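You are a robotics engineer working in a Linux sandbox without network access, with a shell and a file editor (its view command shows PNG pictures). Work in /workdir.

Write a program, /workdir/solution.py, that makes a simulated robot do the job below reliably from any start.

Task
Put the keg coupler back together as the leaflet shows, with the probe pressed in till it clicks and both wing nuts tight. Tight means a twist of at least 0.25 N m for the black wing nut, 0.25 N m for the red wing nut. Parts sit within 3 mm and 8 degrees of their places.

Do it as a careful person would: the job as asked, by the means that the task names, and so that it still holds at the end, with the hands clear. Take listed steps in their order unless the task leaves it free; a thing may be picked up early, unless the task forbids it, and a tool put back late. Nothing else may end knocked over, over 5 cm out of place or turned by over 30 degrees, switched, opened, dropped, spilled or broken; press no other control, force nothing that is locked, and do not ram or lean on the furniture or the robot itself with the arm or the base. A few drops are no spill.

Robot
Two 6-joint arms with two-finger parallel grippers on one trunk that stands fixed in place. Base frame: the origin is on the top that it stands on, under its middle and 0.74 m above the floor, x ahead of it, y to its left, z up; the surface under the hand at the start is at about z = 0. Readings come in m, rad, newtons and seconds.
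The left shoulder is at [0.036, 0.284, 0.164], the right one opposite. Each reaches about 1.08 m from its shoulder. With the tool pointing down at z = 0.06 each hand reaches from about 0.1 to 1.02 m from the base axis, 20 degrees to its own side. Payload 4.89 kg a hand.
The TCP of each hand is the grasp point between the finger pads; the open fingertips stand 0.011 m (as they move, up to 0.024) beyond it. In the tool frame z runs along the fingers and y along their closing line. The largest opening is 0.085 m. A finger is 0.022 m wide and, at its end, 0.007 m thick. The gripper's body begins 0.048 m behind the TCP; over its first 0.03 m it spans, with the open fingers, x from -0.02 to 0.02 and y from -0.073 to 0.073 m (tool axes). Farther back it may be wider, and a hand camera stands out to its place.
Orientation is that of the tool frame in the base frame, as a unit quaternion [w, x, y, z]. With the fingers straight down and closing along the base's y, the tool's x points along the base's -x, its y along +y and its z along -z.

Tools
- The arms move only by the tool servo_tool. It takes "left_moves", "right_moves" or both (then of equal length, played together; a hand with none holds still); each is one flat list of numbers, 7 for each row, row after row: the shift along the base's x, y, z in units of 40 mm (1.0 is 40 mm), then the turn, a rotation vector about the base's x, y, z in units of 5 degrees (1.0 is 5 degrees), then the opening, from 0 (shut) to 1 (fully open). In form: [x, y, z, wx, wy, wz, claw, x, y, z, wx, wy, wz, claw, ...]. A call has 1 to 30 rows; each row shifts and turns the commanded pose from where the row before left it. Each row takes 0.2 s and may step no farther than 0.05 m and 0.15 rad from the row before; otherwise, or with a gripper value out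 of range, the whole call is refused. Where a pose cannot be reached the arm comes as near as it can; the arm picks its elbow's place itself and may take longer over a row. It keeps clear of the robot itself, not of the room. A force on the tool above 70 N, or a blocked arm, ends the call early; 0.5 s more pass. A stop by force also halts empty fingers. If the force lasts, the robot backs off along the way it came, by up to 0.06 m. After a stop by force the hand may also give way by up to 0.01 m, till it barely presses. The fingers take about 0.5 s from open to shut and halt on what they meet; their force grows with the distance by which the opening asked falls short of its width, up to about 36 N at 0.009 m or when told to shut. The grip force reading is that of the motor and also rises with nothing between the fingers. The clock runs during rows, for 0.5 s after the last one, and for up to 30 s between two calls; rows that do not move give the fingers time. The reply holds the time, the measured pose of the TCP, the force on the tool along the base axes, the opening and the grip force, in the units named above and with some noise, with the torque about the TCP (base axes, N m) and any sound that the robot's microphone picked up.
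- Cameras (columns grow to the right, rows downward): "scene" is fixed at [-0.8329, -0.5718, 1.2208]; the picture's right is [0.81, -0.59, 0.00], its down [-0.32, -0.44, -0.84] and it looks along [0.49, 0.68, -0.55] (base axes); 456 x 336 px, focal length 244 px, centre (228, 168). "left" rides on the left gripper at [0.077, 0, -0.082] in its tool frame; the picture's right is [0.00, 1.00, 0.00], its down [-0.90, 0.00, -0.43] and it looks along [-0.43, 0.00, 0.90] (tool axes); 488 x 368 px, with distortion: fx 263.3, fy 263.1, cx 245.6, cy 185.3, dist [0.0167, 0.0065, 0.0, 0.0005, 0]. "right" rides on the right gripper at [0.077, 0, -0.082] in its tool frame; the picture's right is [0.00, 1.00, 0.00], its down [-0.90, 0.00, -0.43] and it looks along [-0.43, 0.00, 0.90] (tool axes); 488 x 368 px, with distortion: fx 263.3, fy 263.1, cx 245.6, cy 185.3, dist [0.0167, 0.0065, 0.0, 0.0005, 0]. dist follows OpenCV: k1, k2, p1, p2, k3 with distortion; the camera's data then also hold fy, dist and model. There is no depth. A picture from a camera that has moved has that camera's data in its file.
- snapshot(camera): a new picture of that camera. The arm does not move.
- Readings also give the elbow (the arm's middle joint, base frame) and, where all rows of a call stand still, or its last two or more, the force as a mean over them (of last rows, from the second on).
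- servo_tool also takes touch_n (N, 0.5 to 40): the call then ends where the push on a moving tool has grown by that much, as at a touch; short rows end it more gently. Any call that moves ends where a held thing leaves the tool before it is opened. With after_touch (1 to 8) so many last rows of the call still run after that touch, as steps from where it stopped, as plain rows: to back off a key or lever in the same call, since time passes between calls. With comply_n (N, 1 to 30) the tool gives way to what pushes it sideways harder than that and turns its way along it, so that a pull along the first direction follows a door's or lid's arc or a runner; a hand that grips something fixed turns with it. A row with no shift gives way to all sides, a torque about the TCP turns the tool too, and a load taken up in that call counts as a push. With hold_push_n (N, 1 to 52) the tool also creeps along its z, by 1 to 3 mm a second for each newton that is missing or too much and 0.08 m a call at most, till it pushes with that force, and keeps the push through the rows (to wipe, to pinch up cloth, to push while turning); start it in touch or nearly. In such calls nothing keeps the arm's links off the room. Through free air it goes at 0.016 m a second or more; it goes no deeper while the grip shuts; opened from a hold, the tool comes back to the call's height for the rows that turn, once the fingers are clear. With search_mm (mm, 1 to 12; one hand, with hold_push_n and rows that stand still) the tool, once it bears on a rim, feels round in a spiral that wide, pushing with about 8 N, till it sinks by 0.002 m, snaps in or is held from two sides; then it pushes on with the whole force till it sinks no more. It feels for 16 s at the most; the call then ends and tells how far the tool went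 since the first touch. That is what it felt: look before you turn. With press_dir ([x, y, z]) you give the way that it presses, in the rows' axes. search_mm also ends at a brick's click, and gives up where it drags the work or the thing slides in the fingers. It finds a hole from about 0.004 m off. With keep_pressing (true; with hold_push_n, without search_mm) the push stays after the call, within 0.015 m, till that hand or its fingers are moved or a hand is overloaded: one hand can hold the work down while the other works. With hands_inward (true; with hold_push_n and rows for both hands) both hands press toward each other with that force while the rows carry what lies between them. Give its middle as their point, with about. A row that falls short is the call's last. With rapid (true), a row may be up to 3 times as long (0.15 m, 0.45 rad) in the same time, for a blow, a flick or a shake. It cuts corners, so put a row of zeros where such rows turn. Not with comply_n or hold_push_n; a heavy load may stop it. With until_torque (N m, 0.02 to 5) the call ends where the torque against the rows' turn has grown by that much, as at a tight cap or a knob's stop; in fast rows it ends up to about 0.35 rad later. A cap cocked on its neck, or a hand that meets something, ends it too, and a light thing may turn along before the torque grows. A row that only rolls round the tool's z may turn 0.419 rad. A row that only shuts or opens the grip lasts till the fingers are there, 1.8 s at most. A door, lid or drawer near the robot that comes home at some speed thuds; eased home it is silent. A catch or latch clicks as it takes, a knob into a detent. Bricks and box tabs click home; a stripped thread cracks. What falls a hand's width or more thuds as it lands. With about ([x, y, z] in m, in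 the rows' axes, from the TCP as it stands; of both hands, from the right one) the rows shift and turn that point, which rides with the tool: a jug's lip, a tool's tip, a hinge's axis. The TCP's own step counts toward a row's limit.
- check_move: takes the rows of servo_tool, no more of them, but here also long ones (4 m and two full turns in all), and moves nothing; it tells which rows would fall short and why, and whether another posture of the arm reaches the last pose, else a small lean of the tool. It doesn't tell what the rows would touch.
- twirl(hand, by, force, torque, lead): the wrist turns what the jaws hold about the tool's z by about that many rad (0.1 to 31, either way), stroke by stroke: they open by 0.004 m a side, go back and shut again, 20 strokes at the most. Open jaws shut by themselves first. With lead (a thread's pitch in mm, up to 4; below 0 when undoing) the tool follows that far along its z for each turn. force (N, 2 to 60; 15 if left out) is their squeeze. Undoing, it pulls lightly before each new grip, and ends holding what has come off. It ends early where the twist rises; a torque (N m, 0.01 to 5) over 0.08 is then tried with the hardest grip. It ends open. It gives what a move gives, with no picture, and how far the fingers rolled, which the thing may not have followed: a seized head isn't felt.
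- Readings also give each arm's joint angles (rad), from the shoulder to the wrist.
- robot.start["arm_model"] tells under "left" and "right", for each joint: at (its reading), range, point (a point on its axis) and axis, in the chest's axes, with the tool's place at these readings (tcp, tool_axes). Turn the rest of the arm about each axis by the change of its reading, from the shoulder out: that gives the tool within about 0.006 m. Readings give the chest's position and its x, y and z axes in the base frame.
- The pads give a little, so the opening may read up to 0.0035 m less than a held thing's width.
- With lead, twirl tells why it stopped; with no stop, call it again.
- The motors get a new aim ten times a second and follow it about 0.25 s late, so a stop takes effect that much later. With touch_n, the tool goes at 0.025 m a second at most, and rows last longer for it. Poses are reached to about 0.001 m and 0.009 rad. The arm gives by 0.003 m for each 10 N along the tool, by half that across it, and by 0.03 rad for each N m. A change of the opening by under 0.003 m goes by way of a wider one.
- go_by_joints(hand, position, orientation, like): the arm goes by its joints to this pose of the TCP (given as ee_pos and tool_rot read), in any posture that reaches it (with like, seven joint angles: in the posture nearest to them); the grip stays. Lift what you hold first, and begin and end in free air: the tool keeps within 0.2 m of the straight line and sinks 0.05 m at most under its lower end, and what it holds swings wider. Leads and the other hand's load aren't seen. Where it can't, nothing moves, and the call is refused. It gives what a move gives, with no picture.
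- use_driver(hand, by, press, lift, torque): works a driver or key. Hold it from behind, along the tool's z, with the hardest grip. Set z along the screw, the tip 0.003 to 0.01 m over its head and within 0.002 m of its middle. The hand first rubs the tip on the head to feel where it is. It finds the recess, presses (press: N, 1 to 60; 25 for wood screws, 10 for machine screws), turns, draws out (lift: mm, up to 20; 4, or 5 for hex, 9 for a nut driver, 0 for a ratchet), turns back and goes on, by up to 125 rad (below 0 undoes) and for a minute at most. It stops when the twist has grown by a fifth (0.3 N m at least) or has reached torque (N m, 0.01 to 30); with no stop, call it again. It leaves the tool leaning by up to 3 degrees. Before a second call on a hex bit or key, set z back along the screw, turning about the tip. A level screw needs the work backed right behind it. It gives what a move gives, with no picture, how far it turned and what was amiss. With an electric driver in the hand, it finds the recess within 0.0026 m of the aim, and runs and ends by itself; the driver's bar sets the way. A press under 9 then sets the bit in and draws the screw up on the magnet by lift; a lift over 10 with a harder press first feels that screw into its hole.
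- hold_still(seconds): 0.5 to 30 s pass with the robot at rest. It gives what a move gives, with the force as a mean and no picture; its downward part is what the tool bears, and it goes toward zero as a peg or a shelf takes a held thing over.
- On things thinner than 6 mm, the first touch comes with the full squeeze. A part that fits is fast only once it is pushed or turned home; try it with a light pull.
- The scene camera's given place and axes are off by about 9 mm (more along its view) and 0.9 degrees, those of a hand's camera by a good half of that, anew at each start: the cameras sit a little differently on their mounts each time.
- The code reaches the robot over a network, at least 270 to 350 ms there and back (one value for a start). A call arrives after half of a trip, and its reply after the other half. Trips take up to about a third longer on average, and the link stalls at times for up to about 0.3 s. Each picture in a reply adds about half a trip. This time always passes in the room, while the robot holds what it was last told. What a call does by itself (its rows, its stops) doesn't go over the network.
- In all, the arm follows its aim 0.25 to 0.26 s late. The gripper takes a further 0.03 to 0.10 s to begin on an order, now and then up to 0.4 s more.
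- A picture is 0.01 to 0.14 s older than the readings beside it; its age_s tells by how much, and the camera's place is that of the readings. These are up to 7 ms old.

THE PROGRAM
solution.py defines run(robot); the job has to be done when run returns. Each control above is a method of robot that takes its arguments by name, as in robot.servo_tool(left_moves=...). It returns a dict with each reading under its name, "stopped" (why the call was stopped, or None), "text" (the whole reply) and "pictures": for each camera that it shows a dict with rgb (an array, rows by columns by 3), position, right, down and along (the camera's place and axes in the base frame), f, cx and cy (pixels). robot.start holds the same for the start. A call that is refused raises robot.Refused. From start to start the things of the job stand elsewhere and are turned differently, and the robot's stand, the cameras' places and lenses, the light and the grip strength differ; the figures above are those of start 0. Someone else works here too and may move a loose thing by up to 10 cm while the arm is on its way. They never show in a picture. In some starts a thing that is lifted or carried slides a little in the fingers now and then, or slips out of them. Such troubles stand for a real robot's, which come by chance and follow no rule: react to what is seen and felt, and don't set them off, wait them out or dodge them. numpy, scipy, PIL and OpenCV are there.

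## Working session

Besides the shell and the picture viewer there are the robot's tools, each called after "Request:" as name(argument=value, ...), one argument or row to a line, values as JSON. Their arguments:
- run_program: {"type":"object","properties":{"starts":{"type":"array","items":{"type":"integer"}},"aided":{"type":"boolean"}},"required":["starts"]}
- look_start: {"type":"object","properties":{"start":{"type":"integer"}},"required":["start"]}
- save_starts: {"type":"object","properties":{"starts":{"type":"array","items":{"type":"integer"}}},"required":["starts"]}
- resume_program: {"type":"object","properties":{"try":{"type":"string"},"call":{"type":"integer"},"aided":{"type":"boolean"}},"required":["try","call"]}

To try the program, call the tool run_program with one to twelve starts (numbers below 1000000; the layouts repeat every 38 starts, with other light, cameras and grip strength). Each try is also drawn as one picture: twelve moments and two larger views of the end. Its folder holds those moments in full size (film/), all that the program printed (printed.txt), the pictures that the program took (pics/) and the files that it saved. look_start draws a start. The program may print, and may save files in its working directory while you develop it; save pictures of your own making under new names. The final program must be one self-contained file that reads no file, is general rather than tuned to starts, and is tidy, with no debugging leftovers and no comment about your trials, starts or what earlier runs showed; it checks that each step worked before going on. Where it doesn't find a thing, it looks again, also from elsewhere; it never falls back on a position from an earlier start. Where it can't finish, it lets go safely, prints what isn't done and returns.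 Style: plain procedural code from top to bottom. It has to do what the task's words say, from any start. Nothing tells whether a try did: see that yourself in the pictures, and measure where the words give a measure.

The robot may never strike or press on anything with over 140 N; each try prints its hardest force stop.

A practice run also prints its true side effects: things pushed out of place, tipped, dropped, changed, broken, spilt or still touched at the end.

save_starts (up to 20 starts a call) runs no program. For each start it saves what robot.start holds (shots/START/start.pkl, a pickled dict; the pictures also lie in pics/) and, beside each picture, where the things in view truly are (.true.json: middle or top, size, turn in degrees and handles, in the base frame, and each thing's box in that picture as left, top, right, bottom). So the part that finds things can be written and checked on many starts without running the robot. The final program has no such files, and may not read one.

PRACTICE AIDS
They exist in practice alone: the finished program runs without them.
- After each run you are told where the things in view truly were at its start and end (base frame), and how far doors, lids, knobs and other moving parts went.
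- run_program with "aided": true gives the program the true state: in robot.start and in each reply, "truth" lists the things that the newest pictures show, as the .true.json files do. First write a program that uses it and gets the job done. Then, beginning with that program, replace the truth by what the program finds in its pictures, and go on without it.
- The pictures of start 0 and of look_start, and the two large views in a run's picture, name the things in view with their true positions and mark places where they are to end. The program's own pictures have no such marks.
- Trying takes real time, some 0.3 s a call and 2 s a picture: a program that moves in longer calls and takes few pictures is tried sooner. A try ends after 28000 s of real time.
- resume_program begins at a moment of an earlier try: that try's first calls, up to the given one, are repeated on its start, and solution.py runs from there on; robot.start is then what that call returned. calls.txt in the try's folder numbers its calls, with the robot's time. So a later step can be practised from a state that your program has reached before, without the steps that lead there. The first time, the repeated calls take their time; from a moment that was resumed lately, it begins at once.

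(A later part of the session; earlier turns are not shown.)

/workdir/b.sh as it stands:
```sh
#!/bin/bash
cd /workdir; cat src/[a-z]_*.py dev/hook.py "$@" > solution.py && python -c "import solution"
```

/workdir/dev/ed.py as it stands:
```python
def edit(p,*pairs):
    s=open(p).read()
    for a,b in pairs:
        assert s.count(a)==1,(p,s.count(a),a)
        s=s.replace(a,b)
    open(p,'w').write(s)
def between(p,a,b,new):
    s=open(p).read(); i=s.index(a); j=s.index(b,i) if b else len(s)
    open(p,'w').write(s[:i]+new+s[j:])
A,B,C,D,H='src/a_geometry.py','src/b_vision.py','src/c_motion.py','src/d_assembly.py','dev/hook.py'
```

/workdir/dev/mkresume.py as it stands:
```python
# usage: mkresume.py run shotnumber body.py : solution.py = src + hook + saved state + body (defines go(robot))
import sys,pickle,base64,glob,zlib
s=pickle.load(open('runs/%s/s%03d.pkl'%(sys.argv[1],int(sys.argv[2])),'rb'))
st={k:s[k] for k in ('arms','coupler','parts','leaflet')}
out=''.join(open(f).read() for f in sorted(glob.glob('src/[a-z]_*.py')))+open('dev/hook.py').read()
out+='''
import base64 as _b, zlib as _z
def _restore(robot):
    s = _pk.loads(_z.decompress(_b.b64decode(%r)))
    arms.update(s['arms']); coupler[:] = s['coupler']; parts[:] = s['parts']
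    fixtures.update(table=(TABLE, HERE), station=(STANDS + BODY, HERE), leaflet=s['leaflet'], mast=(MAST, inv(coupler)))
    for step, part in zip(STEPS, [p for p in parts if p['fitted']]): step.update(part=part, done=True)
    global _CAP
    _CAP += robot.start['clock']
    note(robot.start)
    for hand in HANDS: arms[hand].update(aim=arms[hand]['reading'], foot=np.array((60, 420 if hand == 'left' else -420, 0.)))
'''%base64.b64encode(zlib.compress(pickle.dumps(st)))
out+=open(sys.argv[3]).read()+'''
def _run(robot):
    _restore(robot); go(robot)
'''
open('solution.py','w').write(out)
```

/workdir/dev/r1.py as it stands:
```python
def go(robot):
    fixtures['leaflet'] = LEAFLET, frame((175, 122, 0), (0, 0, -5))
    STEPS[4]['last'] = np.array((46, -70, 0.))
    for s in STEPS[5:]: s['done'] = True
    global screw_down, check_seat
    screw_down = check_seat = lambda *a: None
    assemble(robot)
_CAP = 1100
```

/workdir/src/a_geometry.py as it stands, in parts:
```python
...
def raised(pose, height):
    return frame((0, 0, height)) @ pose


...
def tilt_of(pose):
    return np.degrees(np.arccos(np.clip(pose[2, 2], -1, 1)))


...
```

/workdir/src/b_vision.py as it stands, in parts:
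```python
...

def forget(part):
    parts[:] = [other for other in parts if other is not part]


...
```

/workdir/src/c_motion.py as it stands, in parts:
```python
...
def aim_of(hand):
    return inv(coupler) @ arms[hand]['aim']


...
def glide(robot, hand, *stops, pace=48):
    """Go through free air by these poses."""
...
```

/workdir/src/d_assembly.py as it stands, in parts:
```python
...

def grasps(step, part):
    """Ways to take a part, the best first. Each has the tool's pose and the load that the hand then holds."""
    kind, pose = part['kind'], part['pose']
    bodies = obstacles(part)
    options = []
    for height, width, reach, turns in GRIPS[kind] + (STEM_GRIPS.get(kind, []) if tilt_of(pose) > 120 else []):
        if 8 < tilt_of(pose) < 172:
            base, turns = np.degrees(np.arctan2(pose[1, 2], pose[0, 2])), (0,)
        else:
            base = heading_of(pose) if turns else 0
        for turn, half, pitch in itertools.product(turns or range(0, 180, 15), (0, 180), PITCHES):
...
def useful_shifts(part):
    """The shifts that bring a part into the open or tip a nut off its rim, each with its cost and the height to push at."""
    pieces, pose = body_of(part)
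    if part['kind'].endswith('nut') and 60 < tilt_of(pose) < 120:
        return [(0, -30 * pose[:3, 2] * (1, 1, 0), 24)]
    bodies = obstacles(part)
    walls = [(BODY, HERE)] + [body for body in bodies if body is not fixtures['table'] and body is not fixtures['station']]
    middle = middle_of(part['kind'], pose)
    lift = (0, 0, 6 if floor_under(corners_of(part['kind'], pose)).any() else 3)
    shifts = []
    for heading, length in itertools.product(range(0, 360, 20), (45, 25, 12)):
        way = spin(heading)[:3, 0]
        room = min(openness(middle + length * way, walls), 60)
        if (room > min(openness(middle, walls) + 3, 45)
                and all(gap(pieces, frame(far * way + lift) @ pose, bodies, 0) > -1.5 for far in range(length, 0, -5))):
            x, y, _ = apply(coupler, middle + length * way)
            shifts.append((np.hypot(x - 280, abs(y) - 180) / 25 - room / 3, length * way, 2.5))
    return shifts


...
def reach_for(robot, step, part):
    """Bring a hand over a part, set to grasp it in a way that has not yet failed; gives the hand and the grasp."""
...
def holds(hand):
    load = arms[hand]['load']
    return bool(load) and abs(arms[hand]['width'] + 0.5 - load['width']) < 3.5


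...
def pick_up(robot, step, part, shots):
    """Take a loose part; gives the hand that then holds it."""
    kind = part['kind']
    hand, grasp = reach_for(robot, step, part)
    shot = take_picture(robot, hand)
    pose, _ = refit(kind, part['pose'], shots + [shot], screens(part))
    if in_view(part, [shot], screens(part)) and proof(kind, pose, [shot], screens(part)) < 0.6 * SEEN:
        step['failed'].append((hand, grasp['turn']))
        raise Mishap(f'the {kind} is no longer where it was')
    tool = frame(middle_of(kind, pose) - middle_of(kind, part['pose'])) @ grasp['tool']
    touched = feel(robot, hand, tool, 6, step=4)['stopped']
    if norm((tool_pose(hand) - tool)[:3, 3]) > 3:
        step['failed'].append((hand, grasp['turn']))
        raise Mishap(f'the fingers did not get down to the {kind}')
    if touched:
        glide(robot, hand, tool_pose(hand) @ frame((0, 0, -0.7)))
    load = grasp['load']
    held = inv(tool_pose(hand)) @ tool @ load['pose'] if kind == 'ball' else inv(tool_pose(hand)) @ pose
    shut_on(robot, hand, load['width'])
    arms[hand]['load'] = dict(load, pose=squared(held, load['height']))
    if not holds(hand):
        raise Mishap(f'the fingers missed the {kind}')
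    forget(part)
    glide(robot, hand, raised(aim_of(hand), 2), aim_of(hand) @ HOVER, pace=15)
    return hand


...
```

Request:
resume_program(
  try="031_start0",
  call=276,
  aided=true,
)

```text
start 0: the program ran to its end; ended at 1273 s after 358 calls; force stops 0; side effects: none; picture: runs/033_start0/film.png
truly, at the start (base frame, m): ball retainer middle [0.381, 0.077, 0.008], turned 91.0 degrees; black wing nut middle [0.443, -0.158, 0.012], turned 160.0 degrees; leaflet middle [0.583, 0.161, 0.133], turned -95.0 degrees
truly, at the end (base frame, m): ball retainer middle [0.315, 0.04, 0.123], turned 114.0 degrees; brass tailpiece middle [0.268, 0.015, 0.023], turned 31.0 degrees; gas check valve middle [0.168, 0.257, 0.011], turned 72.0 degrees; brass tailpiece middle [0.314, 0.04, 0.145], turned -170.0 degrees; coupler probe middle [0.315, 0.04, 0.086], turned 90.0 degrees; black wing nut middle [0.315, 0.04, 0.134], turned 47.0 degrees; red wing nut middle [0.19, 0.141, 0.012], turned -30.0 degrees; leaflet middle [0.583, 0.161, 0.133], turned -95.0 degrees
the fingers missed the black nut
the fingers missed the black nut
the fingers missed the black nut
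the fingers missed the black nut
the fingers missed the black nut
```

```bash
cd /workdir; cut -c1-230 runs/033_start0/log.txt
```

```text
 959 locate black nut s41 0.52 mid [ 221.6 -215.2   17.1] T90 Y-48 err [-0.2  1.   0.1] true T90 Y132 known 8 real 838
 972 reach_for right yaw 42 pitch -36 open 70 held [-0.   0.  13.6]
 981 MISHAP in pick_up : the fingers missed the black nut s42
1014 locate black nut s46 0.52 mid [ 224.4 -215.3   17.1] T90 Y-47 err [-0.3 -0.1  0.1] true T90 Y132 known 8 real 884
1026 reach_for right yaw 43 pitch -36 open 70 held [ 0.  -0.  13.6]
1036 MISHAP in pick_up : the fingers missed the black nut s47
1066 locate black nut s51 0.48 mid [ 223.2 -212.4   17.1] T90 Y-47 err [-0.5  0.8  0.1] true T90 Y133 known 8 real 930
1078 reach_for right yaw 43 pitch -36 open 70 held [ 0.  -0.  13.6]
1088 servo [] the held thing left the tool tcp [ 212.6 -221.2   28.6] F[-0. -0.  0.] T0.02 w49.6 []
1088 MISHAP in pick_up : the fingers missed the black nut s52
1120 locate black nut s56 0.55 mid [ 229.9 -204.8   17.1] T90 Y-58 err [-0.9  0.4  0.1] true T90 Y122 known 8 real 975
1133 reach_for right yaw 32 pitch -36 open 70 held [ 0.   0.  13.6]
1144 MISHAP in pick_up : the fingers missed the black nut s57
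1173 locate black nut s61 0.57 mid [ 234.9 -203.5   17.1] T90 Y-65 err [0.1 0.7 0.1] true T90 Y115 known 8 real 1019
1185 reach_for right yaw 25 pitch -36 open 70 held [-0.  -0.  13.6]
1195 MISHAP in pick_up : the fingers missed the black nut s62
1225 locate black nut s66 0.56 mid [ 231.9 -192.2   16.6] T92 Y-64 err [ 0.1  1.  -0.4] true T90 Y116 known 8 real 1063
1237 reach_for right yaw 27 pitch -36 open 70 held [-0.  -0.  13.6]
1249 pick_up w57.0 g22 held [-16.3  -0.   23.4]
1258 regard_load s68 0.60 held [-16.2   0.1  25.1] yaw -60 mid [ -1.8   1.  195.6] T2 Y-134 err [ 0.3  0.1 -1.4] true T2 Y46
1269 servo [3]  asked foot [ -0.6   0.4 121.5] F[1. 1. 0.] T-0.01 w56.8 []
1272 END real 1106 8
```

```bash
cd /workdir && cat > /tmp/e.py <<'E'
exec(open('dev/ed.py').read())
edit(D,('''    hand, grasp = reach_for(robot, step, part)
''','''    hand, grasp = reach_for(robot, step, part)
    step['failed'].append((hand, grasp['turn']))
'''),
('''SEEN:
        step['failed'].append((hand, grasp['turn']))
''','''SEEN:
'''),
('''> 3:
        step['failed'].append((hand, grasp['turn']))
''','''> 3:
'''),
('''    forget(part)
    glide(robot, hand, raised(aim_of(hand), 2)''','''    step['failed'].pop()
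    forget(part)
    glide(robot, hand, raised(aim_of(hand), 2)'''),
('''    if part['kind'].endswith('nut') and 60 < tilt_of(pose) < 120:
''','''    if on_rim(part):
'''),
('''def grasps(step, part):
    """Ways to take a part, the best first. Each has the tool's pose and the load that the hand then holds."""
''','''def on_rim(part):
    return part['kind'].endswith('nut') and 60 < tilt_of(part['pose']) < 120


def grasps(step, part):
    """Ways to take a part, the best first. Each has the tool's pose and the load that the hand then holds."""
    if on_rim(part):
        return ()
'''))
E
python /tmp/e.py; sed -i 's/(46, -70, 0.)/(222, -215, 0.)/' dev/r1.py; python dev/mkresume.py 031_start0 43 dev/r1.py; python -c "import solution"
```

```text
(no output)
```

Request:
resume_program(
  try="031_start0",
  call=276,
  aided=true,
)

```text
start 0: the program ran to its end; ended at 652 s after 67 calls; force stops 0; side effects: none; picture: runs/034_start0/film.png
truly, at the start (base frame, m): ball retainer middle [0.381, 0.077, 0.008], turned 91.0 degrees; black wing nut middle [0.443, -0.158, 0.012], turned 160.0 degrees; leaflet middle [0.583, 0.161, 0.133], turned -95.0 degrees
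truly, at the end (base frame, m): ball retainer middle [0.314, 0.04, 0.123], turned 113.0 degrees; brass tailpiece middle [0.268, 0.015, 0.023], turned 31.0 degrees; brass tailpiece middle [0.314, 0.039, 0.145], turned -171.0 degrees; coupler probe middle [0.315, 0.04, 0.086], turned 90.0 degrees; black wing nut middle [0.314, 0.04, 0.135], turned 150.0 degrees; red wing nut middle [0.19, 0.141, 0.012], turned -30.0 degrees; leaflet middle [0.583, 0.161, 0.133], turned -95.0 degrees
no hand could get at the black nut where it lay
```

```bash
cd /workdir; cut -c1-230 runs/034_start0/log.txt
```

```text
 547 locate black nut s3 0.53 mid [ 221.4 -215.4   17.1] T90 Y-48 err [-0.3  0.8  0.1] true T90 Y132 known 8 real 33
 574 nudge_out mid [ 236.4 -201.7   17.1] T90 Y-48 err [14.7 14.5  0.1] true T90 Y132 [array([ 85., 250., 370.,   0.,   0.,  -0.]), array([ 223., -214.,   94.,   -0.,    0.,   -0.])]
 574 MISHAP in reach_for : no hand could get at the black nut where it lay s3
 600 locate black nut s7 0.69 mid [ 246.  -186.1   12. ] T0 Y117 err [0.2 0.1 0. ] true T0 Y117 known 8 real 69
 611 reach_for right yaw -33 pitch 0 open 46 held [-0.  -0.  17.4]
 624 pick_up w34.0 g33 held [-1.   0.  27.4]
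 632 regard_load s9 0.55 held [-1.2  0.3 28.4] yaw -0 mid [ -1.4   1.  194.8] T2 Y150 err [ 0.8  0.2 -0.2] true T0 Y149
 643 servo [3]  asked foot [  1.    0.  124.9] F[ 0. -1.  0.] T-0.01 w34.0 []
 648 servo [6, 4, [0, 0, -1]] it sank and bears again, or is held from two sides foot [ -0.8  -0.  122. ] F[ 1. -1.  0.] T0.00 w34.0 []
 651 END real 119 8
```

```bash
cd /workdir; ./b.sh && echo ok
```

```text
ok
```

Request:
run_program(
  starts=[20,21,22,23,24,25,38,47,48,49,51,53],
  aided=true,
)

```text
start 20: the program ran to its end; ended at 1176 s after 626 calls; force stops 0; side effects: none; picture: runs/035_start20/film.png
truly, at the start (base frame, m): leaflet middle [0.54, 0.129, 0.133], turned -110.0 degrees; spirit level middle [0.85, 0.05, 0.046], turned 90.0 degrees
truly, at the end (base frame, m): brass tailpiece middle [0.316, 0.041, 0.145], turned 131.0 degrees; brass tailpiece middle [0.315, 0.112, 0.101], turned 169.0 degrees; coupler probe middle [0.315, 0.04, 0.086], turned -93.0 degrees; black wing nut middle [0.315, 0.041, 0.129], turned 139.0 degrees; red wing nut middle [0.315, 0.112, 0.085], turned -81.0 degrees; leaflet middle [0.54, 0.129, 0.133], turned -110.0 degrees
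The coupler is back together.

start 21: the program ran to its end; ended at 1289 s after 674 calls; force stops 0; side effects: none; picture: runs/035_start21/film.png
truly, at the start (base frame, m): brass tailpiece middle [0.376, -0.317, 0.008], turned 93.0 degrees; coupler probe middle [0.278, -0.333, 0.04], turned 0.0 degrees; black wing nut middle [0.203, -0.278, 0.012], turned 144.0 degrees; red wing nut middle [0.192, 0.07, 0.012], turned -107.0 degrees; leaflet middle [0.501, -0.048, 0.133], turned -93.0 degrees; spirit level middle [0.85, -0.05, 0.046], turned 90.0 degrees
truly, at the end (base frame, m): brass tailpiece middle [0.315, 0.012, 0.101], turned 45.0 degrees; brass tailpiece middle [0.315, -0.058, 0.145], turned 104.0 degrees; coupler probe middle [0.315, -0.06, 0.086], turned 87.0 degrees; black wing nut middle [0.315, -0.059, 0.129], turned 158.0 degrees; red wing nut middle [0.315, 0.012, 0.085], turned 100.0 degrees; leaflet middle [0.501, -0.048, 0.133], turned -93.0 degrees
the tailpiece has to be taken in another grip
The coupler is back together.

start 22: the program ran to its end; ended at 1206 s after 584 calls; force stops 0; side effects: none; picture: runs/035_start22/film.png
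truly, at the start (base frame, m): ball retainer middle [0.397, -0.163, 0.008], turned -57.0 degrees; brass tailpiece middle [0.398, -0.198, 0.018], turned -112.0 degrees; leaflet middle [0.588, -0.03, 0.133], turned -95.0 degrees
truly, at the end (base frame, m): brass tailpiece middle [0.315, -0.011, 0.145], turned -117.0 degrees; brass tailpiece middle [0.315, 0.062, 0.101], turned 162.0 degrees; coupler probe middle [0.315, -0.01, 0.086], turned -93.0 degrees; black wing nut middle [0.315, -0.011, 0.129], turned -27.0 degrees; red wing nut middle [0.315, 0.062, 0.085], turned 130.0 degrees; leaflet middle [0.588, -0.03, 0.133], turned -95.0 degrees
the retainer has to be taken in another grip
The coupler is back together.

start 23: the program ran to its end; ended at 1231 s after 598 calls; force stops 0; side effects: none; picture: runs/035_start23/film.png
truly, at the start (base frame, m): ball retainer middle [0.267, -0.043, 0.013], turned -178.0 degrees; brass tailpiece middle [0.26, -0.305, 0.018], turned -89.0 degrees; gas check valve middle [0.273, -0.103, 0.011], turned -88.0 degrees; brass tailpiece middle [0.233, -0.145, 0.018], turned -147.0 degrees; black wing nut middle [0.376, 0.114, 0.012], turned -10.0 degrees; leaflet middle [0.554, -0.018, 0.133], turned -100.0 degrees
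truly, at the end (base frame, m): brass tailpiece middle [0.315, -0.008, 0.145], turned -93.0 degrees; brass tailpiece middle [0.315, 0.062, 0.101], turned -148.0 degrees; coupler probe middle [0.315, -0.01, 0.086], turned -93.0 degrees; black wing nut middle [0.315, -0.009, 0.129], turned -40.0 degrees; red wing nut middle [0.315, 0.062, 0.085], turned 99.0 degrees; leaflet middle [0.554, -0.018, 0.133], turned -100.0 degrees
The coupler is back together.

start 24: the program ran to its end; ended at 1116 s after 593 calls; force stops 0; side effects: none; picture: runs/035_start24/film.png
truly, at the start (base frame, m): black wing nut middle [0.526, -0.242, 0.012], turned 113.0 degrees; leaflet middle [0.5, 0.038, 0.133], turned -81.0 degrees; spirit level middle [0.85, 0.0, 0.046], turned 90.0 degrees
truly, at the end (base frame, m): brass tailpiece middle [0.315, -0.008, 0.145], turned -104.0 degrees; brass tailpiece middle [0.315, 0.062, 0.101], turned -14.0 degrees; coupler probe middle [0.315, -0.01, 0.086], turned 87.0 degrees; black wing nut middle [0.315, -0.009, 0.129], turned -25.0 degrees; red wing nut middle [0.315, 0.062, 0.085], turned -79.0 degrees; leaflet middle [0.5, 0.038, 0.133], turned -81.0 degrees
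The coupler is back together.

start 25: the program ran to its end; ended at 1067 s after 552 calls; force stops 0; side effects: none; picture: runs/035_start25/film.png
truly, at the start (base frame, m): ball retainer middle [0.359, -0.322, 0.008], turned 100.0 degrees; gas check valve middle [0.383, 0.078, 0.011], turned -87.0 degrees; brass tailpiece middle [0.383, -0.122, 0.018], turned 131.0 degrees; black wing nut middle [0.397, 0.146, 0.012], turned -61.0 degrees; leaflet middle [0.567, 0.121, 0.133], turned -83.0 degrees
truly, at the end (base frame, m): brass tailpiece middle [0.315, -0.008, 0.145], turned 69.0 degrees; brass tailpiece middle [0.315, 0.061, 0.101], turned 132.0 degrees; coupler probe middle [0.315, -0.01, 0.086], turned 87.0 degrees; black wing nut middle [0.315, -0.009, 0.129], turned -27.0 degrees; red wing nut middle [0.315, 0.062, 0.085], turned 175.0 degrees; leaflet middle [0.567, 0.121, 0.133], turned -83.0 degrees
The coupler is back together.

start 38: the program ran to its end; ended at 1111 s after 577 calls; force stops 0; side effects: none; picture: runs/035_start38/film.png
truly, at the start (base frame, m): ball retainer middle [0.381, 0.077, 0.008], turned 91.0 degrees; black wing nut middle [0.443, -0.158, 0.012], turned 160.0 degrees; leaflet middle [0.583, 0.161, 0.133], turned -95.0 degrees
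truly, at the end (base frame, m): brass tailpiece middle [0.315, 0.113, 0.101], turned 31.0 degrees; brass tailpiece middle [0.315, 0.042, 0.145], turned -174.0 degrees; coupler probe middle [0.315, 0.04, 0.086], turned 87.0 degrees; black wing nut middle [0.315, 0.041, 0.129], turned 153.0 degrees; red wing nut middle [0.315, 0.112, 0.085], turned -82.0 degrees; leaflet middle [0.583, 0.161, 0.133], turned -95.0 degrees
The coupler is back together.

start 47: the program ran to its end; ended at 2304 s after 1039 calls; force stops 1, the hardest at 79 N; side effects: none; picture: runs/035_start47/film.png
truly, at the start (base frame, m): coupler probe middle [0.404, -0.31, 0.04], turned 140.0 degrees; leaflet middle [0.48, 0.083, 0.133], turned -98.0 degrees; spirit level middle [0.75, 0.05, 0.046], turned 90.0 degrees
truly, at the end (base frame, m): brass tailpiece middle [0.276, -0.03, 0.018], turned 8.0 degrees; gas check valve middle [0.062, 0.069, 0.011], turned -77.0 degrees; brass tailpiece middle [0.216, 0.041, 0.156], turned 78.0 degrees; coupler probe middle [0.215, 0.041, 0.098], turned 89.0 degrees; black wing nut middle [0.216, 0.041, 0.14], turned -23.0 degrees; red wing nut middle [0.137, 0.211, 0.012], turned -9.0 degrees; leaflet middle [0.478, 0.084, 0.133], turned -98.0 degrees
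the right hand stopped: stopped in row 21 (right hand): the held thing left the tool; the commanded pose is now the measured one
the black nut is not on its seat
the left hand stopped: stopped in row 9 (left hand): the held thing left the tool; the commanded pose is now the measured one
the tailpiece is not on its seat
the retainer is not on its seat
the right hand stopped: stopped in row 4 (right hand): the force on the tool passed its limit at 79 N (the readings are from after the stop); the commanded pose is now the measured one
CAP

start 48: the program ran to its end; ended at 1230 s after 670 calls; force stops 0; side effects: none; picture: runs/035_start48/film.png
truly, at the start (base frame, m): leaflet middle [0.588, 0.015, 0.133], turned -95.0 degrees; spirit level middle [0.85, 0.0, 0.046], turned 90.0 degrees
truly, at the end (base frame, m): brass tailpiece middle [0.315, -0.008, 0.145], turned -39.0 degrees; brass tailpiece middle [0.315, 0.063, 0.101], turned -35.0 degrees; coupler probe middle [0.315, -0.01, 0.086], turned -93.0 degrees; black wing nut middle [0.315, -0.009, 0.129], turned -25.0 degrees; red wing nut middle [0.315, 0.062, 0.085], turned -79.0 degrees; leaflet middle [0.588, 0.015, 0.133], turned -95.0 degrees
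the fingers missed the valve
the valve has to be taken in another grip
the right hand fell short
The coupler is back together.

start 49: the program ran to its end; ended at 229 s after 92 calls; force stops 0; side effects: none; picture: runs/035_start49/film.png
truly, at the start (base frame, m): black wing nut middle [0.382, -0.119, 0.012], turned 129.0 degrees; leaflet middle [0.552, 0.086, 0.133], turned -93.0 degrees; spirit level middle [0.8, 0.1, 0.046], turned 90.0 degrees
truly, at the end (base frame, m): check ball middle [0.185, -0.112, 0.006], turned 131.0 degrees; ball retainer middle [0.321, -0.164, 0.008], turned -81.0 degrees; brass tailpiece middle [0.264, -0.318, 0.018], turned -117.0 degrees; coupler probe middle [0.068, -0.099, 0.04], turned 68.0 degrees; black wing nut middle [0.382, -0.119, 0.012], turned 129.0 degrees; red wing nut middle [0.13, 0.103, 0.012], turned -141.0 degrees; leaflet middle [0.552, 0.086, 0.133], turned -93.0 degrees
the probe lies where no finger gets at it
the probe lies where no finger gets at it
Not done: probe, ball, retainer, tailpiece, black nut, valve, tailpiece, red nut

start 51: the program ran to its end; ended at 1208 s after 631 calls; force stops 0; side effects: none; picture: runs/035_start51/film.png
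truly, at the start (base frame, m): brass tailpiece middle [0.392, -0.355, 0.018], turned -136.0 degrees; black wing nut middle [0.056, -0.129, 0.012], turned 25.0 degrees; red wing nut middle [0.318, 0.265, 0.012], turned -176.0 degrees; leaflet middle [0.559, -0.18, 0.133], turned -99.0 degrees; spirit level middle [0.85, -0.05, 0.046], turned 90.0 degrees
truly, at the end (base frame, m): brass tailpiece middle [0.315, -0.058, 0.145], turned -141.0 degrees; brass tailpiece middle [0.315, 0.013, 0.101], turned 21.0 degrees; coupler probe middle [0.315, -0.06, 0.086], turned -93.0 degrees; black wing nut middle [0.315, -0.059, 0.129], turned -41.0 degrees; red wing nut middle [0.315, 0.012, 0.085], turned 98.0 degrees; leaflet middle [0.559, -0.18, 0.133], turned -99.0 degrees
the fingers missed the retainer
The coupler is back together.

start 53: the program ran to its end; ended at 1112 s after 566 calls; force stops 0; side effects: none; picture: runs/035_start53/film.png
truly, at the start (base frame, m): check ball middle [0.4, -0.219, 0.006], turned -108.0 degrees; red wing nut middle [0.378, -0.165, 0.012], turned -8.0 degrees; leaflet middle [0.576, -0.032, 0.133], turned -94.0 degrees; spirit level middle [0.85, -0.05, 0.046], turned 90.0 degrees
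truly, at the end (base frame, m): brass tailpiece middle [0.315, 0.012, 0.101], turned -165.0 degrees; brass tailpiece middle [0.315, -0.059, 0.145], turned -101.0 degrees; coupler probe middle [0.315, -0.06, 0.086], turned -93.0 degrees; black wing nut middle [0.315, -0.059, 0.129], turned -27.0 degrees; red wing nut middle [0.315, 0.012, 0.085], turned -80.0 degrees; leaflet middle [0.576, -0.032, 0.133], turned -94.0 degrees
The coupler is back together.
```

```bash
cd /workdir; cut -c1-190 runs/035_start49/log.txt; echo; cut -c1-210 runs/035_start47/log.txt | sed -n '/locate black nut/,$p' | head -75
```

```text
  90 get_bearings [265.35  90.25] real 82
 142 locate probe s15 0.65 mid [-255.8  -83.9   12.6] T86 Y104 err [-58.4 105.3 -27.4] true T0 Y68 known 8 real 600
 182 MISHAP in nudge_out : the probe lies where no finger gets at it s15
 203 locate probe s17 0.64 mid [-255.7  -83.3   17.1] T90 Y-79 err [-58.3 105.8 -22.9] true T0 Y68 known 8 real 692
 222 MISHAP in nudge_out : the probe lies where no finger gets at it s17
 229 END real 713 0

 620 locate black nut s53 0.57 mid [92.5 89.3 12. ] T0 Y103 err [1.  0.5 0. ] true T0 Y-77 known 8 real 1245
 643 reach_for left yaw -77 pitch 0 open 46 held [-0.  -0.  17.4]
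 657 pick_up w33.8 g35 held [ 0.2 -0.  26.8]
 664 regard_load s55 0.58 held [-1.8  0.3 28.4] yaw -0 mid [  2.8   1.3 197.6] T1 Y179 err [ 2.2  0.5 -1.4] true T0 Y0
 675 servo [3]  asked foot [  0.3   0.4 121. ] F[1. 0. 0.] T-0.03 w33.8 []
 680 seen_on_seat s56 ok 0.53 foot 121.0 mid [  0.   0. 133.] T0 Y-0 err [ 1.4  0.2 -2. ] true T1 Y0
 699 stroke 12..-165 ended -165 snug 0
 700 seen_on_seat s57 NOT 0.39 foot 121.3 mid [  0.    0.  133.3] T0 Y105 err [0.4 0.2 0.3] true T0 Y-178
 723 seen_on_seat s59 ok 0.47 foot 121.1 mid [  0.    0.  133.1] T0 Y1 err [0.4 0.2 0.1] true T0 Y-178
 748 stroke 15..-165 ended -165 snug 0
 750 seen_on_seat s60 NOT 0.41 foot 119.9 mid [  0.    0.  131.9] T0 Y1 err [-0.6  0.2 -1.1] true T1 Y1
 771 seen_on_seat s62 ok 0.53 foot 120.5 mid [  0.    0.  132.5] T0 Y1 err [-0.6  0.2 -0.5] true T1 Y1
 796 stroke 15..-165 ended -165 snug 0
 797 seen_on_seat s63 NOT 0.38 foot 120.6 mid [  0.    0.  132.6] T0 Y109 err [0.4 0.2 0.6] true T0 Y-180
 819 seen_on_seat s65 ok 0.48 foot 119.1 mid [  0.    0.  131.1] T0 Y-0 err [ 0.4  0.2 -0.9] true T0 Y-180
 845 stroke 12..-165 ended -165 snug 0
 846 seen_on_seat s66 ok 0.43 foot 118.8 mid [  0.    0.  130.8] T0 Y3 err [ 0.4 -0.8 -0.2] true T1 Y2
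 865 stroke 15..-165 ended -165 snug 0
 866 seen_on_seat s67 ok 0.42 foot 117.7 mid [  0.    0.  129.7] T0 Y2 err [ 0.4  0.2 -0.3] true T0 Y-178
 885 stroke 15..-165 ended -165 snug 0
 886 seen_on_seat s68 NOT 0.39 foot 117.0 mid [  0.   0. 129.] T0 Y103 err [ 0.4  0.2 -0. ] true T0 Y2
 908 seen_on_seat s70 ok 0.51 foot 117.0 mid [  0.   0. 129.] T0 Y2 err [ 0.4  0.2 -0. ] true T0 Y2
 923 servo [5, 0.18] the torque grew by the amount asked tcp [  0.6   0.5 147.6] F[-0. -1.  1.] T-0.21 w32.9 []
 926 stroke 15..-165 ended -3 snug 1
 928 seen_on_seat s71 NOT 0.40 foot 117.1 mid [  0.    0.  129.1] T0 Y70 err [ 0.4 -0.8  0.1] true T1 Y-18
 945 seen_on_seat s73 ok 0.46 foot 117.0 mid [  0.   0. 129.] T0 Y163 err [ 0.4 -0.8 -0. ] true T1 Y-18
 964 servo [23]  asked tcp [-33.7  -0.1 150.1] F[-2. -4.  2.] T-0.09 w0.1 []
 967 tighten yaw -17 tight 1
 983 seen_on_seat s75 NOT 0.38 foot 117.5 mid [  0.    0.  129.5] T0 Y154 err [ 0.4 -0.8  0.5] true T1 Y-25
 983 MISHAP in check_seat : the black nut is not on its seat s75
1000 locate black nut s77 0.48 mid [  0.8   1.6 128.5] T1 Y155 err [ 1.2  0.9 -0.5] true T1 Y-25 known 8 real 1640
1037 reach_for left yaw -10 pitch 35 open 46 held [-0.  -0.  17.4]
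1050 servo [] the held thing left the tool foot [ 21.5  -0.9 148.6] F[ 0. -0.  1.] T-0.02 w23.0 []
1050 MISHAP in pick_up : the left hand stopped: stopped in row 9 (left hand): the held thing left the tool; the commanded pose is now the measured one s78
1065 seen_on_seat s80 NOT 0.21 foot 126.5 mid [  0.   0. 145.] T0 Y0 err [ -0.6  -0.8 -11. ] true T1 Y78
1075 seen_on_seat s82 NOT 0.29 foot 129.0 mid [  0.    0.  147.5] T0 Y-0 err [-0.6 -0.8 -8.5] true T1 Y78
1075 MISHAP in check_seat : the tailpiece is not on its seat s82
1083 seen_on_seat s84 NOT 0.00 foot 117.5 mid [  0.   0. 125.] T0 Y0 err [ 0.4 -0.8 -9. ] true T1 Y22
1093 seen_on_seat s86 NOT 0.00 foot 117.5 mid [  0.   0. 125.] T0 Y0 err [ 0.4 -0.8 -9. ] true T1 Y22
1093 MISHAP in check_seat : the retainer is not on its seat s86
1997 servo [] the force on the tool passed its limit at 79 N (the readings are from after the stop) tcp [ 344.8 -209.7  227.1] F[ 1. -1. -2.] T-0.03 w85.1 []
1997 MISHAP in locate : the right hand stopped: stopped in row 4 (right hand): the force on the tool passed its limit at 79 N (the readings are from after the stop); the commanded pose is now the measured one s
2304 END real 2966 2
```

```bash
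cd /workdir; ls; wc -l src/*.py dev/hook.py; cat b.sh
```

```text
__pycache__
b.sh
dev
pics
runs
shots
solution.py
src
start0
v
  245 src/a_geometry.py
  494 src/b_vision.py
  291 src/c_motion.py
  781 src/d_assembly.py
   73 dev/hook.py
 1884 total
#!/bin/bash
cd /workdir; cat src/[a-z]_*.py dev/hook.py "$@" > solution.py && python -c "import solution"
```

```bash
cd /workdir; cat src/a_geometry.py
```

```text
"""Put the keg coupler back together as its leaflet shows.

Lengths are in mm and angles in degrees. Poses are 4 x 4 matrices in the coupler's frame: its origin lies on the
table under the main bore, y points to the gas port and z up. Each arm finds that frame with its own camera.
"""
import heapq
import itertools
from contextlib import suppress
from functools import lru_cache

import cv2
import numpy as np
from numpy.linalg import inv, norm
from scipy.spatial import ConvexHull
from scipy.spatial.transform import Rotation


# ---------------------------------------------------------------- poses and convex shapes

def frame(place=(0, 0, 0), turn=(0, 0, 0)):
    """The pose with this origin and this rotation vector."""
    pose = np.eye(4)
    pose[:3, :3] = Rotation.from_rotvec(turn, degrees=True).as_matrix()
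    pose[:3, 3] = place
    return pose


def spin(angle):
    return frame(turn=(0, 0, angle))


def raised(pose, height):
    return frame((0, 0, height)) @ pose


def placed(pose, place):
    """The same orientation at another place."""
    pose = pose.copy()
    pose[:3, 3] = place
    return pose


def apply(pose, points):
    return np.asarray(points) @ pose[:3, :3].T + pose[:3, 3]


def turn_between(first, second):
    return Rotation.from_matrix(second[:3, :3] @ first[:3, :3].T).as_rotvec(degrees=True)


def tilt_of(pose):
    return np.degrees(np.arccos(np.clip(pose[2, 2], -1, 1)))


def heading_of(pose):
    return np.degrees(np.arctan2(pose[1, 0], pose[0, 0]))


def along_edge(start, end, spacing):
    count = int(np.ceil(norm(end - start) / spacing))
    return start + np.outer((np.arange(count) + 0.5) / count, end - start)


def piece(corners, spacing=3.0):
    """A convex shape: its planes, and points on its edges with the edge's way and the normals of its two faces."""
    corners = np.array(corners, float)
    hull = ConvexHull(corners)
    normals = hull.equations[:, :3]
    edges = []
    for face, neighbours in enumerate(hull.neighbors):
        for k, other in enumerate(neighbours):
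            if face < other and normals[face] @ normals[other] < 0.9999:
                start, end = corners[np.delete(hull.simplices[face], k)]
                way = (end - start) / norm(end - start)
                edges += [(point, way, normals[face], normals[other]) for point in along_edge(start, end, spacing)]
    edges = np.array(edges)
    corners = corners[hull.vertices]
    middle = (corners.min(0) + corners.max(0)) / 2
    return dict(planes=np.unique(hull.equations.round(5), axis=0), edges=edges, corners=corners,
                points=np.vstack([corners, edges[:, 0]]), middle=middle, radius=norm(corners - middle, axis=1).max())


def box(xs, ys, zs, spacing=3.0):
    return piece(list(itertools.product(xs, ys, zs)), spacing)


def circle(radius, z, x=0, y=0, count=24):
    angles = np.arange(count) * 2 * np.pi / count
    radius = radius * 2 / (1 + np.cos(np.pi / count))
    return np.c_[x + radius * np.cos(angles), y + radius * np.sin(angles), np.full(count, z)]


def rectangle(xs, ys, z):
    return np.array([(xs[0], ys[0], z), (xs[1], ys[0], z), (xs[1], ys[1], z), (xs[0], ys[1], z)], float)


def lathe(profile, x=0, y=0, spacing=3.0):
    """A round piece from its (radius, height) pairs."""
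    return piece(np.vstack([circle(radius, z, x, y) for radius, z in profile]), spacing)


def prism(xs, section, spacing=3.0):
    """A piece with this (y, z) section between two values of x."""
    return piece([(x, y, z) for x in xs for y, z in section], spacing)


def marks(loops, spacing=3.0):
    """Points and ways along closed lines that can be seen on a surface."""
    rows = [(point, (end - start) / norm(end - start))
            for loop in loops for start, end in zip(loop, np.roll(loop, -1, axis=0))
            for point in along_edge(start, end, spacing)]
    return np.array(rows).reshape(-1, 2, 3)


def outside(shape, points):
    """How far the points lie outside a piece, at least."""
    return (points @ shape['planes'][:, :3].T + shape['planes'][:, 3]).max(1)


def gap(pieces, pose, bodies, enough):
    """The clearance between pieces at a pose and some (pieces, pose) bodies, counted up to `enough`."""
    middles = np.array([shape['middle'] for shape in pieces])
    radii = np.array([shape['radius'] for shape in pieces])
    least = enough
    for others, other_pose in bodies:
        there = inv(other_pose) @ pose
        back, near = inv(there), apply(there, middles)
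        for other in others:
            for k in np.flatnonzero(outside(other, near) - radii < least):
                least = min(least, outside(other, apply(there, pieces[k]['points'])).min(),
                            outside(pieces[k], apply(back, other['points'])).min())
                if least < 0:
                    return least
    return least


def openness(place, walls):
    """How far the upright line over a place keeps from some bodies."""
    line = place + np.outer(range(0, 100, 8), (0, 0, 1))
    return min(outside(shape, apply(inv(pose), line)).min() for pieces, pose in walls for shape in pieces)


def hidden(points, eye, bodies):
    """Which of the points the bodies hide from an eye."""
    result = np.zeros(len(points), bool)
    for pieces, pose in bodies:
        local = inv(pose)
        start = apply(local, eye)
        rays = apply(local, points) - start
        lengths = norm(rays, axis=1)
        for shape in pieces:
            offset = shape['middle'] - start
            near = np.flatnonzero(offset @ offset - (rays @ offset / lengths) ** 2 < shape['radius'] ** 2)
            height = shape['planes'][:, :3] @ start + shape['planes'][:, 3] + 0.1
            slope = rays[near] @ shape['planes'][:, :3].T + 1e-9
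            enter = np.where(slope < 0, -height / slope, 0).max(1, initial=0)
            leave = np.where(slope > 0, -height / slope, 1).min(1, initial=1)
            result[near] |= enter < leave
    return result


# ---------------------------------------------------------------- the coupler, its parts and the hand

GAS_PORT = 72.0
GAS_TOP = 81.5
BODY_TOP = 91.0
PROBE_TOP = 125.8
PROBE_RINGS = (13.2, 33.2)

FLOORS = [((-50, 50), (-69.5, 100), 5), ((-22, 22), (152, 267), 20), ((-22, 22), (-355, -145), 20)]
BLOCK_HOLES = [(187, 3.6), (233, 5.4), (-181, 10.5), (-230, 3.9), (-275, 7.2), (-320, 3.6)]
LABEL = ((-38, -22.2), (55, 88.8))
TABLE = [box((-900, 900), (-900, 900), (-30, 0), spacing=900)]
STANDS = [box(xs, ys, (0, top)) for xs, ys, top in FLOORS]
BODY = [lathe([(34, 5), (33, 24), (21, 36)]),
        lathe([(21, 30), (21, BODY_TOP)]),
        prism((-7, 7), [(15, 40), (15, 54), (GAS_PORT, 54), (GAS_PORT, 40)]),
        lathe([(14, 36), (14, 64)], y=GAS_PORT),
        lathe([(12, 64), (12, GAS_TOP)], y=GAS_PORT),
        box((14, 18), (-30, 16), (BODY_TOP, 99)),
        box((-18, -14), (-30, 16), (BODY_TOP, 99)),
        box((-19, 19), (-34, -24), (84, BODY_TOP)),
        prism((-11, 11), [(-34, 95), (-34, 80), (-112, 48), (-118, 61)])]
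STATION = dict(pieces=[], marks=marks(
    [rectangle(xs, ys, top) for xs, ys, top in FLOORS] + [rectangle(*LABEL, 5.2)]
    + [circle(radius, 20, y=y, count=16) for y, radius in BLOCK_HOLES]
    + [circle(12, GAS_TOP, y=GAS_PORT), circle(5.7, GAS_TOP, y=GAS_PORT), circle(10.5, BODY_TOP)], spacing=5))

# The leaflet stands like a tent; its origin is the middle of its near foot.
LEAFLET = [piece([(x, y, z) for x, z in ((-9, 0), (87, 268), (104, 268), (200, 0)) for y in (-222, 222)], spacing=6)]

WING = [(16, 3), (29, 10), (29, 24), (16, 19)]
NUT = dict(pieces=[lathe([(17, 0), (17, 19)])]
           + [piece([(side * x, y, z) for x, z in WING for y in (-2.5, 2.5)]) for side in (1, -1)],
           marks=marks([circle(6.2, 19), circle(12.5, 0)]))
PARTS = {
    'probe': dict(pieces=[lathe([(8.5, 0), (10, 5), (10, 45)]),
                          piece(np.clip(np.vstack([circle(18, z, count=48) for z in (45, 52.5)]),
                                        (-99, -13, 0), (99, 13, 99))),
                          lathe([(12.2, 52.5), (12.2, 80)])],
                  marks=marks([circle(7.6, 80), circle(12.3, 64.5)])),
    'ball': dict(pieces=[lathe([(6 * np.sin(a), 6 - 6 * np.cos(a)) for a in np.linspace(0.15, np.pi - 0.15, 11)])],
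                 marks=marks([])),
    'retainer': dict(pieces=[lathe([(6.7, 0), (6.7, 11)]), lathe([(10.5, 11), (10.5, 15)])],
                     marks=marks([circle(3.6, 15)])),
    'tailpiece': dict(pieces=[lathe([(3.2, 0), (3.2, 3.5)]), lathe([(10.5, 3.5), (10.5, 6.5)]),
                              lathe([(5.2, 6.5), (5.2, 34), (4.3, 37)])],
                      marks=marks([circle(3.2, 37)])),
    'valve': dict(pieces=[lathe([(3.3, 0), (4.9, 8), (4.9, 16)]), lathe([(10.5, 16), (10.5, 21)])],
                  marks=marks([circle(3.5, 21)])),
    'black nut': NUT,
    'red nut': NUT,
}

DOWN = frame(turn=(0, 180, 0))
CAMERA = frame((77, 0, -82), (0, -25.5, 0)) @ spin(90)
PALM = [box((-21, 21), (-38, 38), (-90, -48), spacing=6), lathe([(39, -80), (39, -200)], spacing=8),
        lathe([(45, -170), (70, -200), (70, -300)], spacing=20),
        box((-58, -30), (-19, 19), (-118, -78), spacing=6), box((30, 102), (-24, 24), (-122, -78), spacing=6)]
# The mast between the robot's arms, in the base frame.
MAST = [lathe([(49, 0), (49, 40)], spacing=6), box((-35, 35), (-32, 32), (40, 80), spacing=6),
        box((-70, 72), (-27, 27), (80, 102), spacing=6), lathe([(15, 100), (15, 700)], spacing=12)]
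# The foot, shoulder and upper arm of the right arm at rest, from its foot.
SHOULDER = [lathe([(76, 0), (62, 60), (62, 240)], spacing=10),
            piece([(x, y, z + 163) for x, z, _ in circle(64, 0, count=12) for y in (0, 205)], spacing=10),
            piece(np.vstack([circle(56, 163, y=138, count=12), circle(56, 640, x=-80, y=138, count=12)]), spacing=15)]


def fingertip(width):
    """How far the fingertips stand beyond the tool's point at this opening."""
    return np.sqrt(57.5 ** 2 - (width / 2 - 5.7) ** 2) - 33


@lru_cache(maxsize=None)
def fingers(*widths):
    """The room that both fingers take as they go through these openings."""
    def sections(width):
        face, tip = width / 2, fingertip(width)
        knuckle = [(face + 32, tip - 45), (face + 32, tip - 56), (face + 2, tip - 46)]
        return [[(face, tip), (face + 7.5, tip), (face + 13, tip - 6), (face + 13, tip - 38), (face, tip - 38)],
                [(face + 13, tip - 30), (face + 2, tip - 38)] + knuckle,
                [(64 + width / 10, -66 - width / 4), (64 + width / 10, -92), (10, -85)] + knuckle,
                [(face + 14, tip - 46), (face + 8, tip - 38), (face + 1, tip - 44), (7, -85), (25, -90)]]
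    return [prism((-half, half), [(side * y, z) for width in widths for y, z in sections(width)[k]])
            for side in (1, -1) for k, half in enumerate((11, 14, 15, 20))]
```

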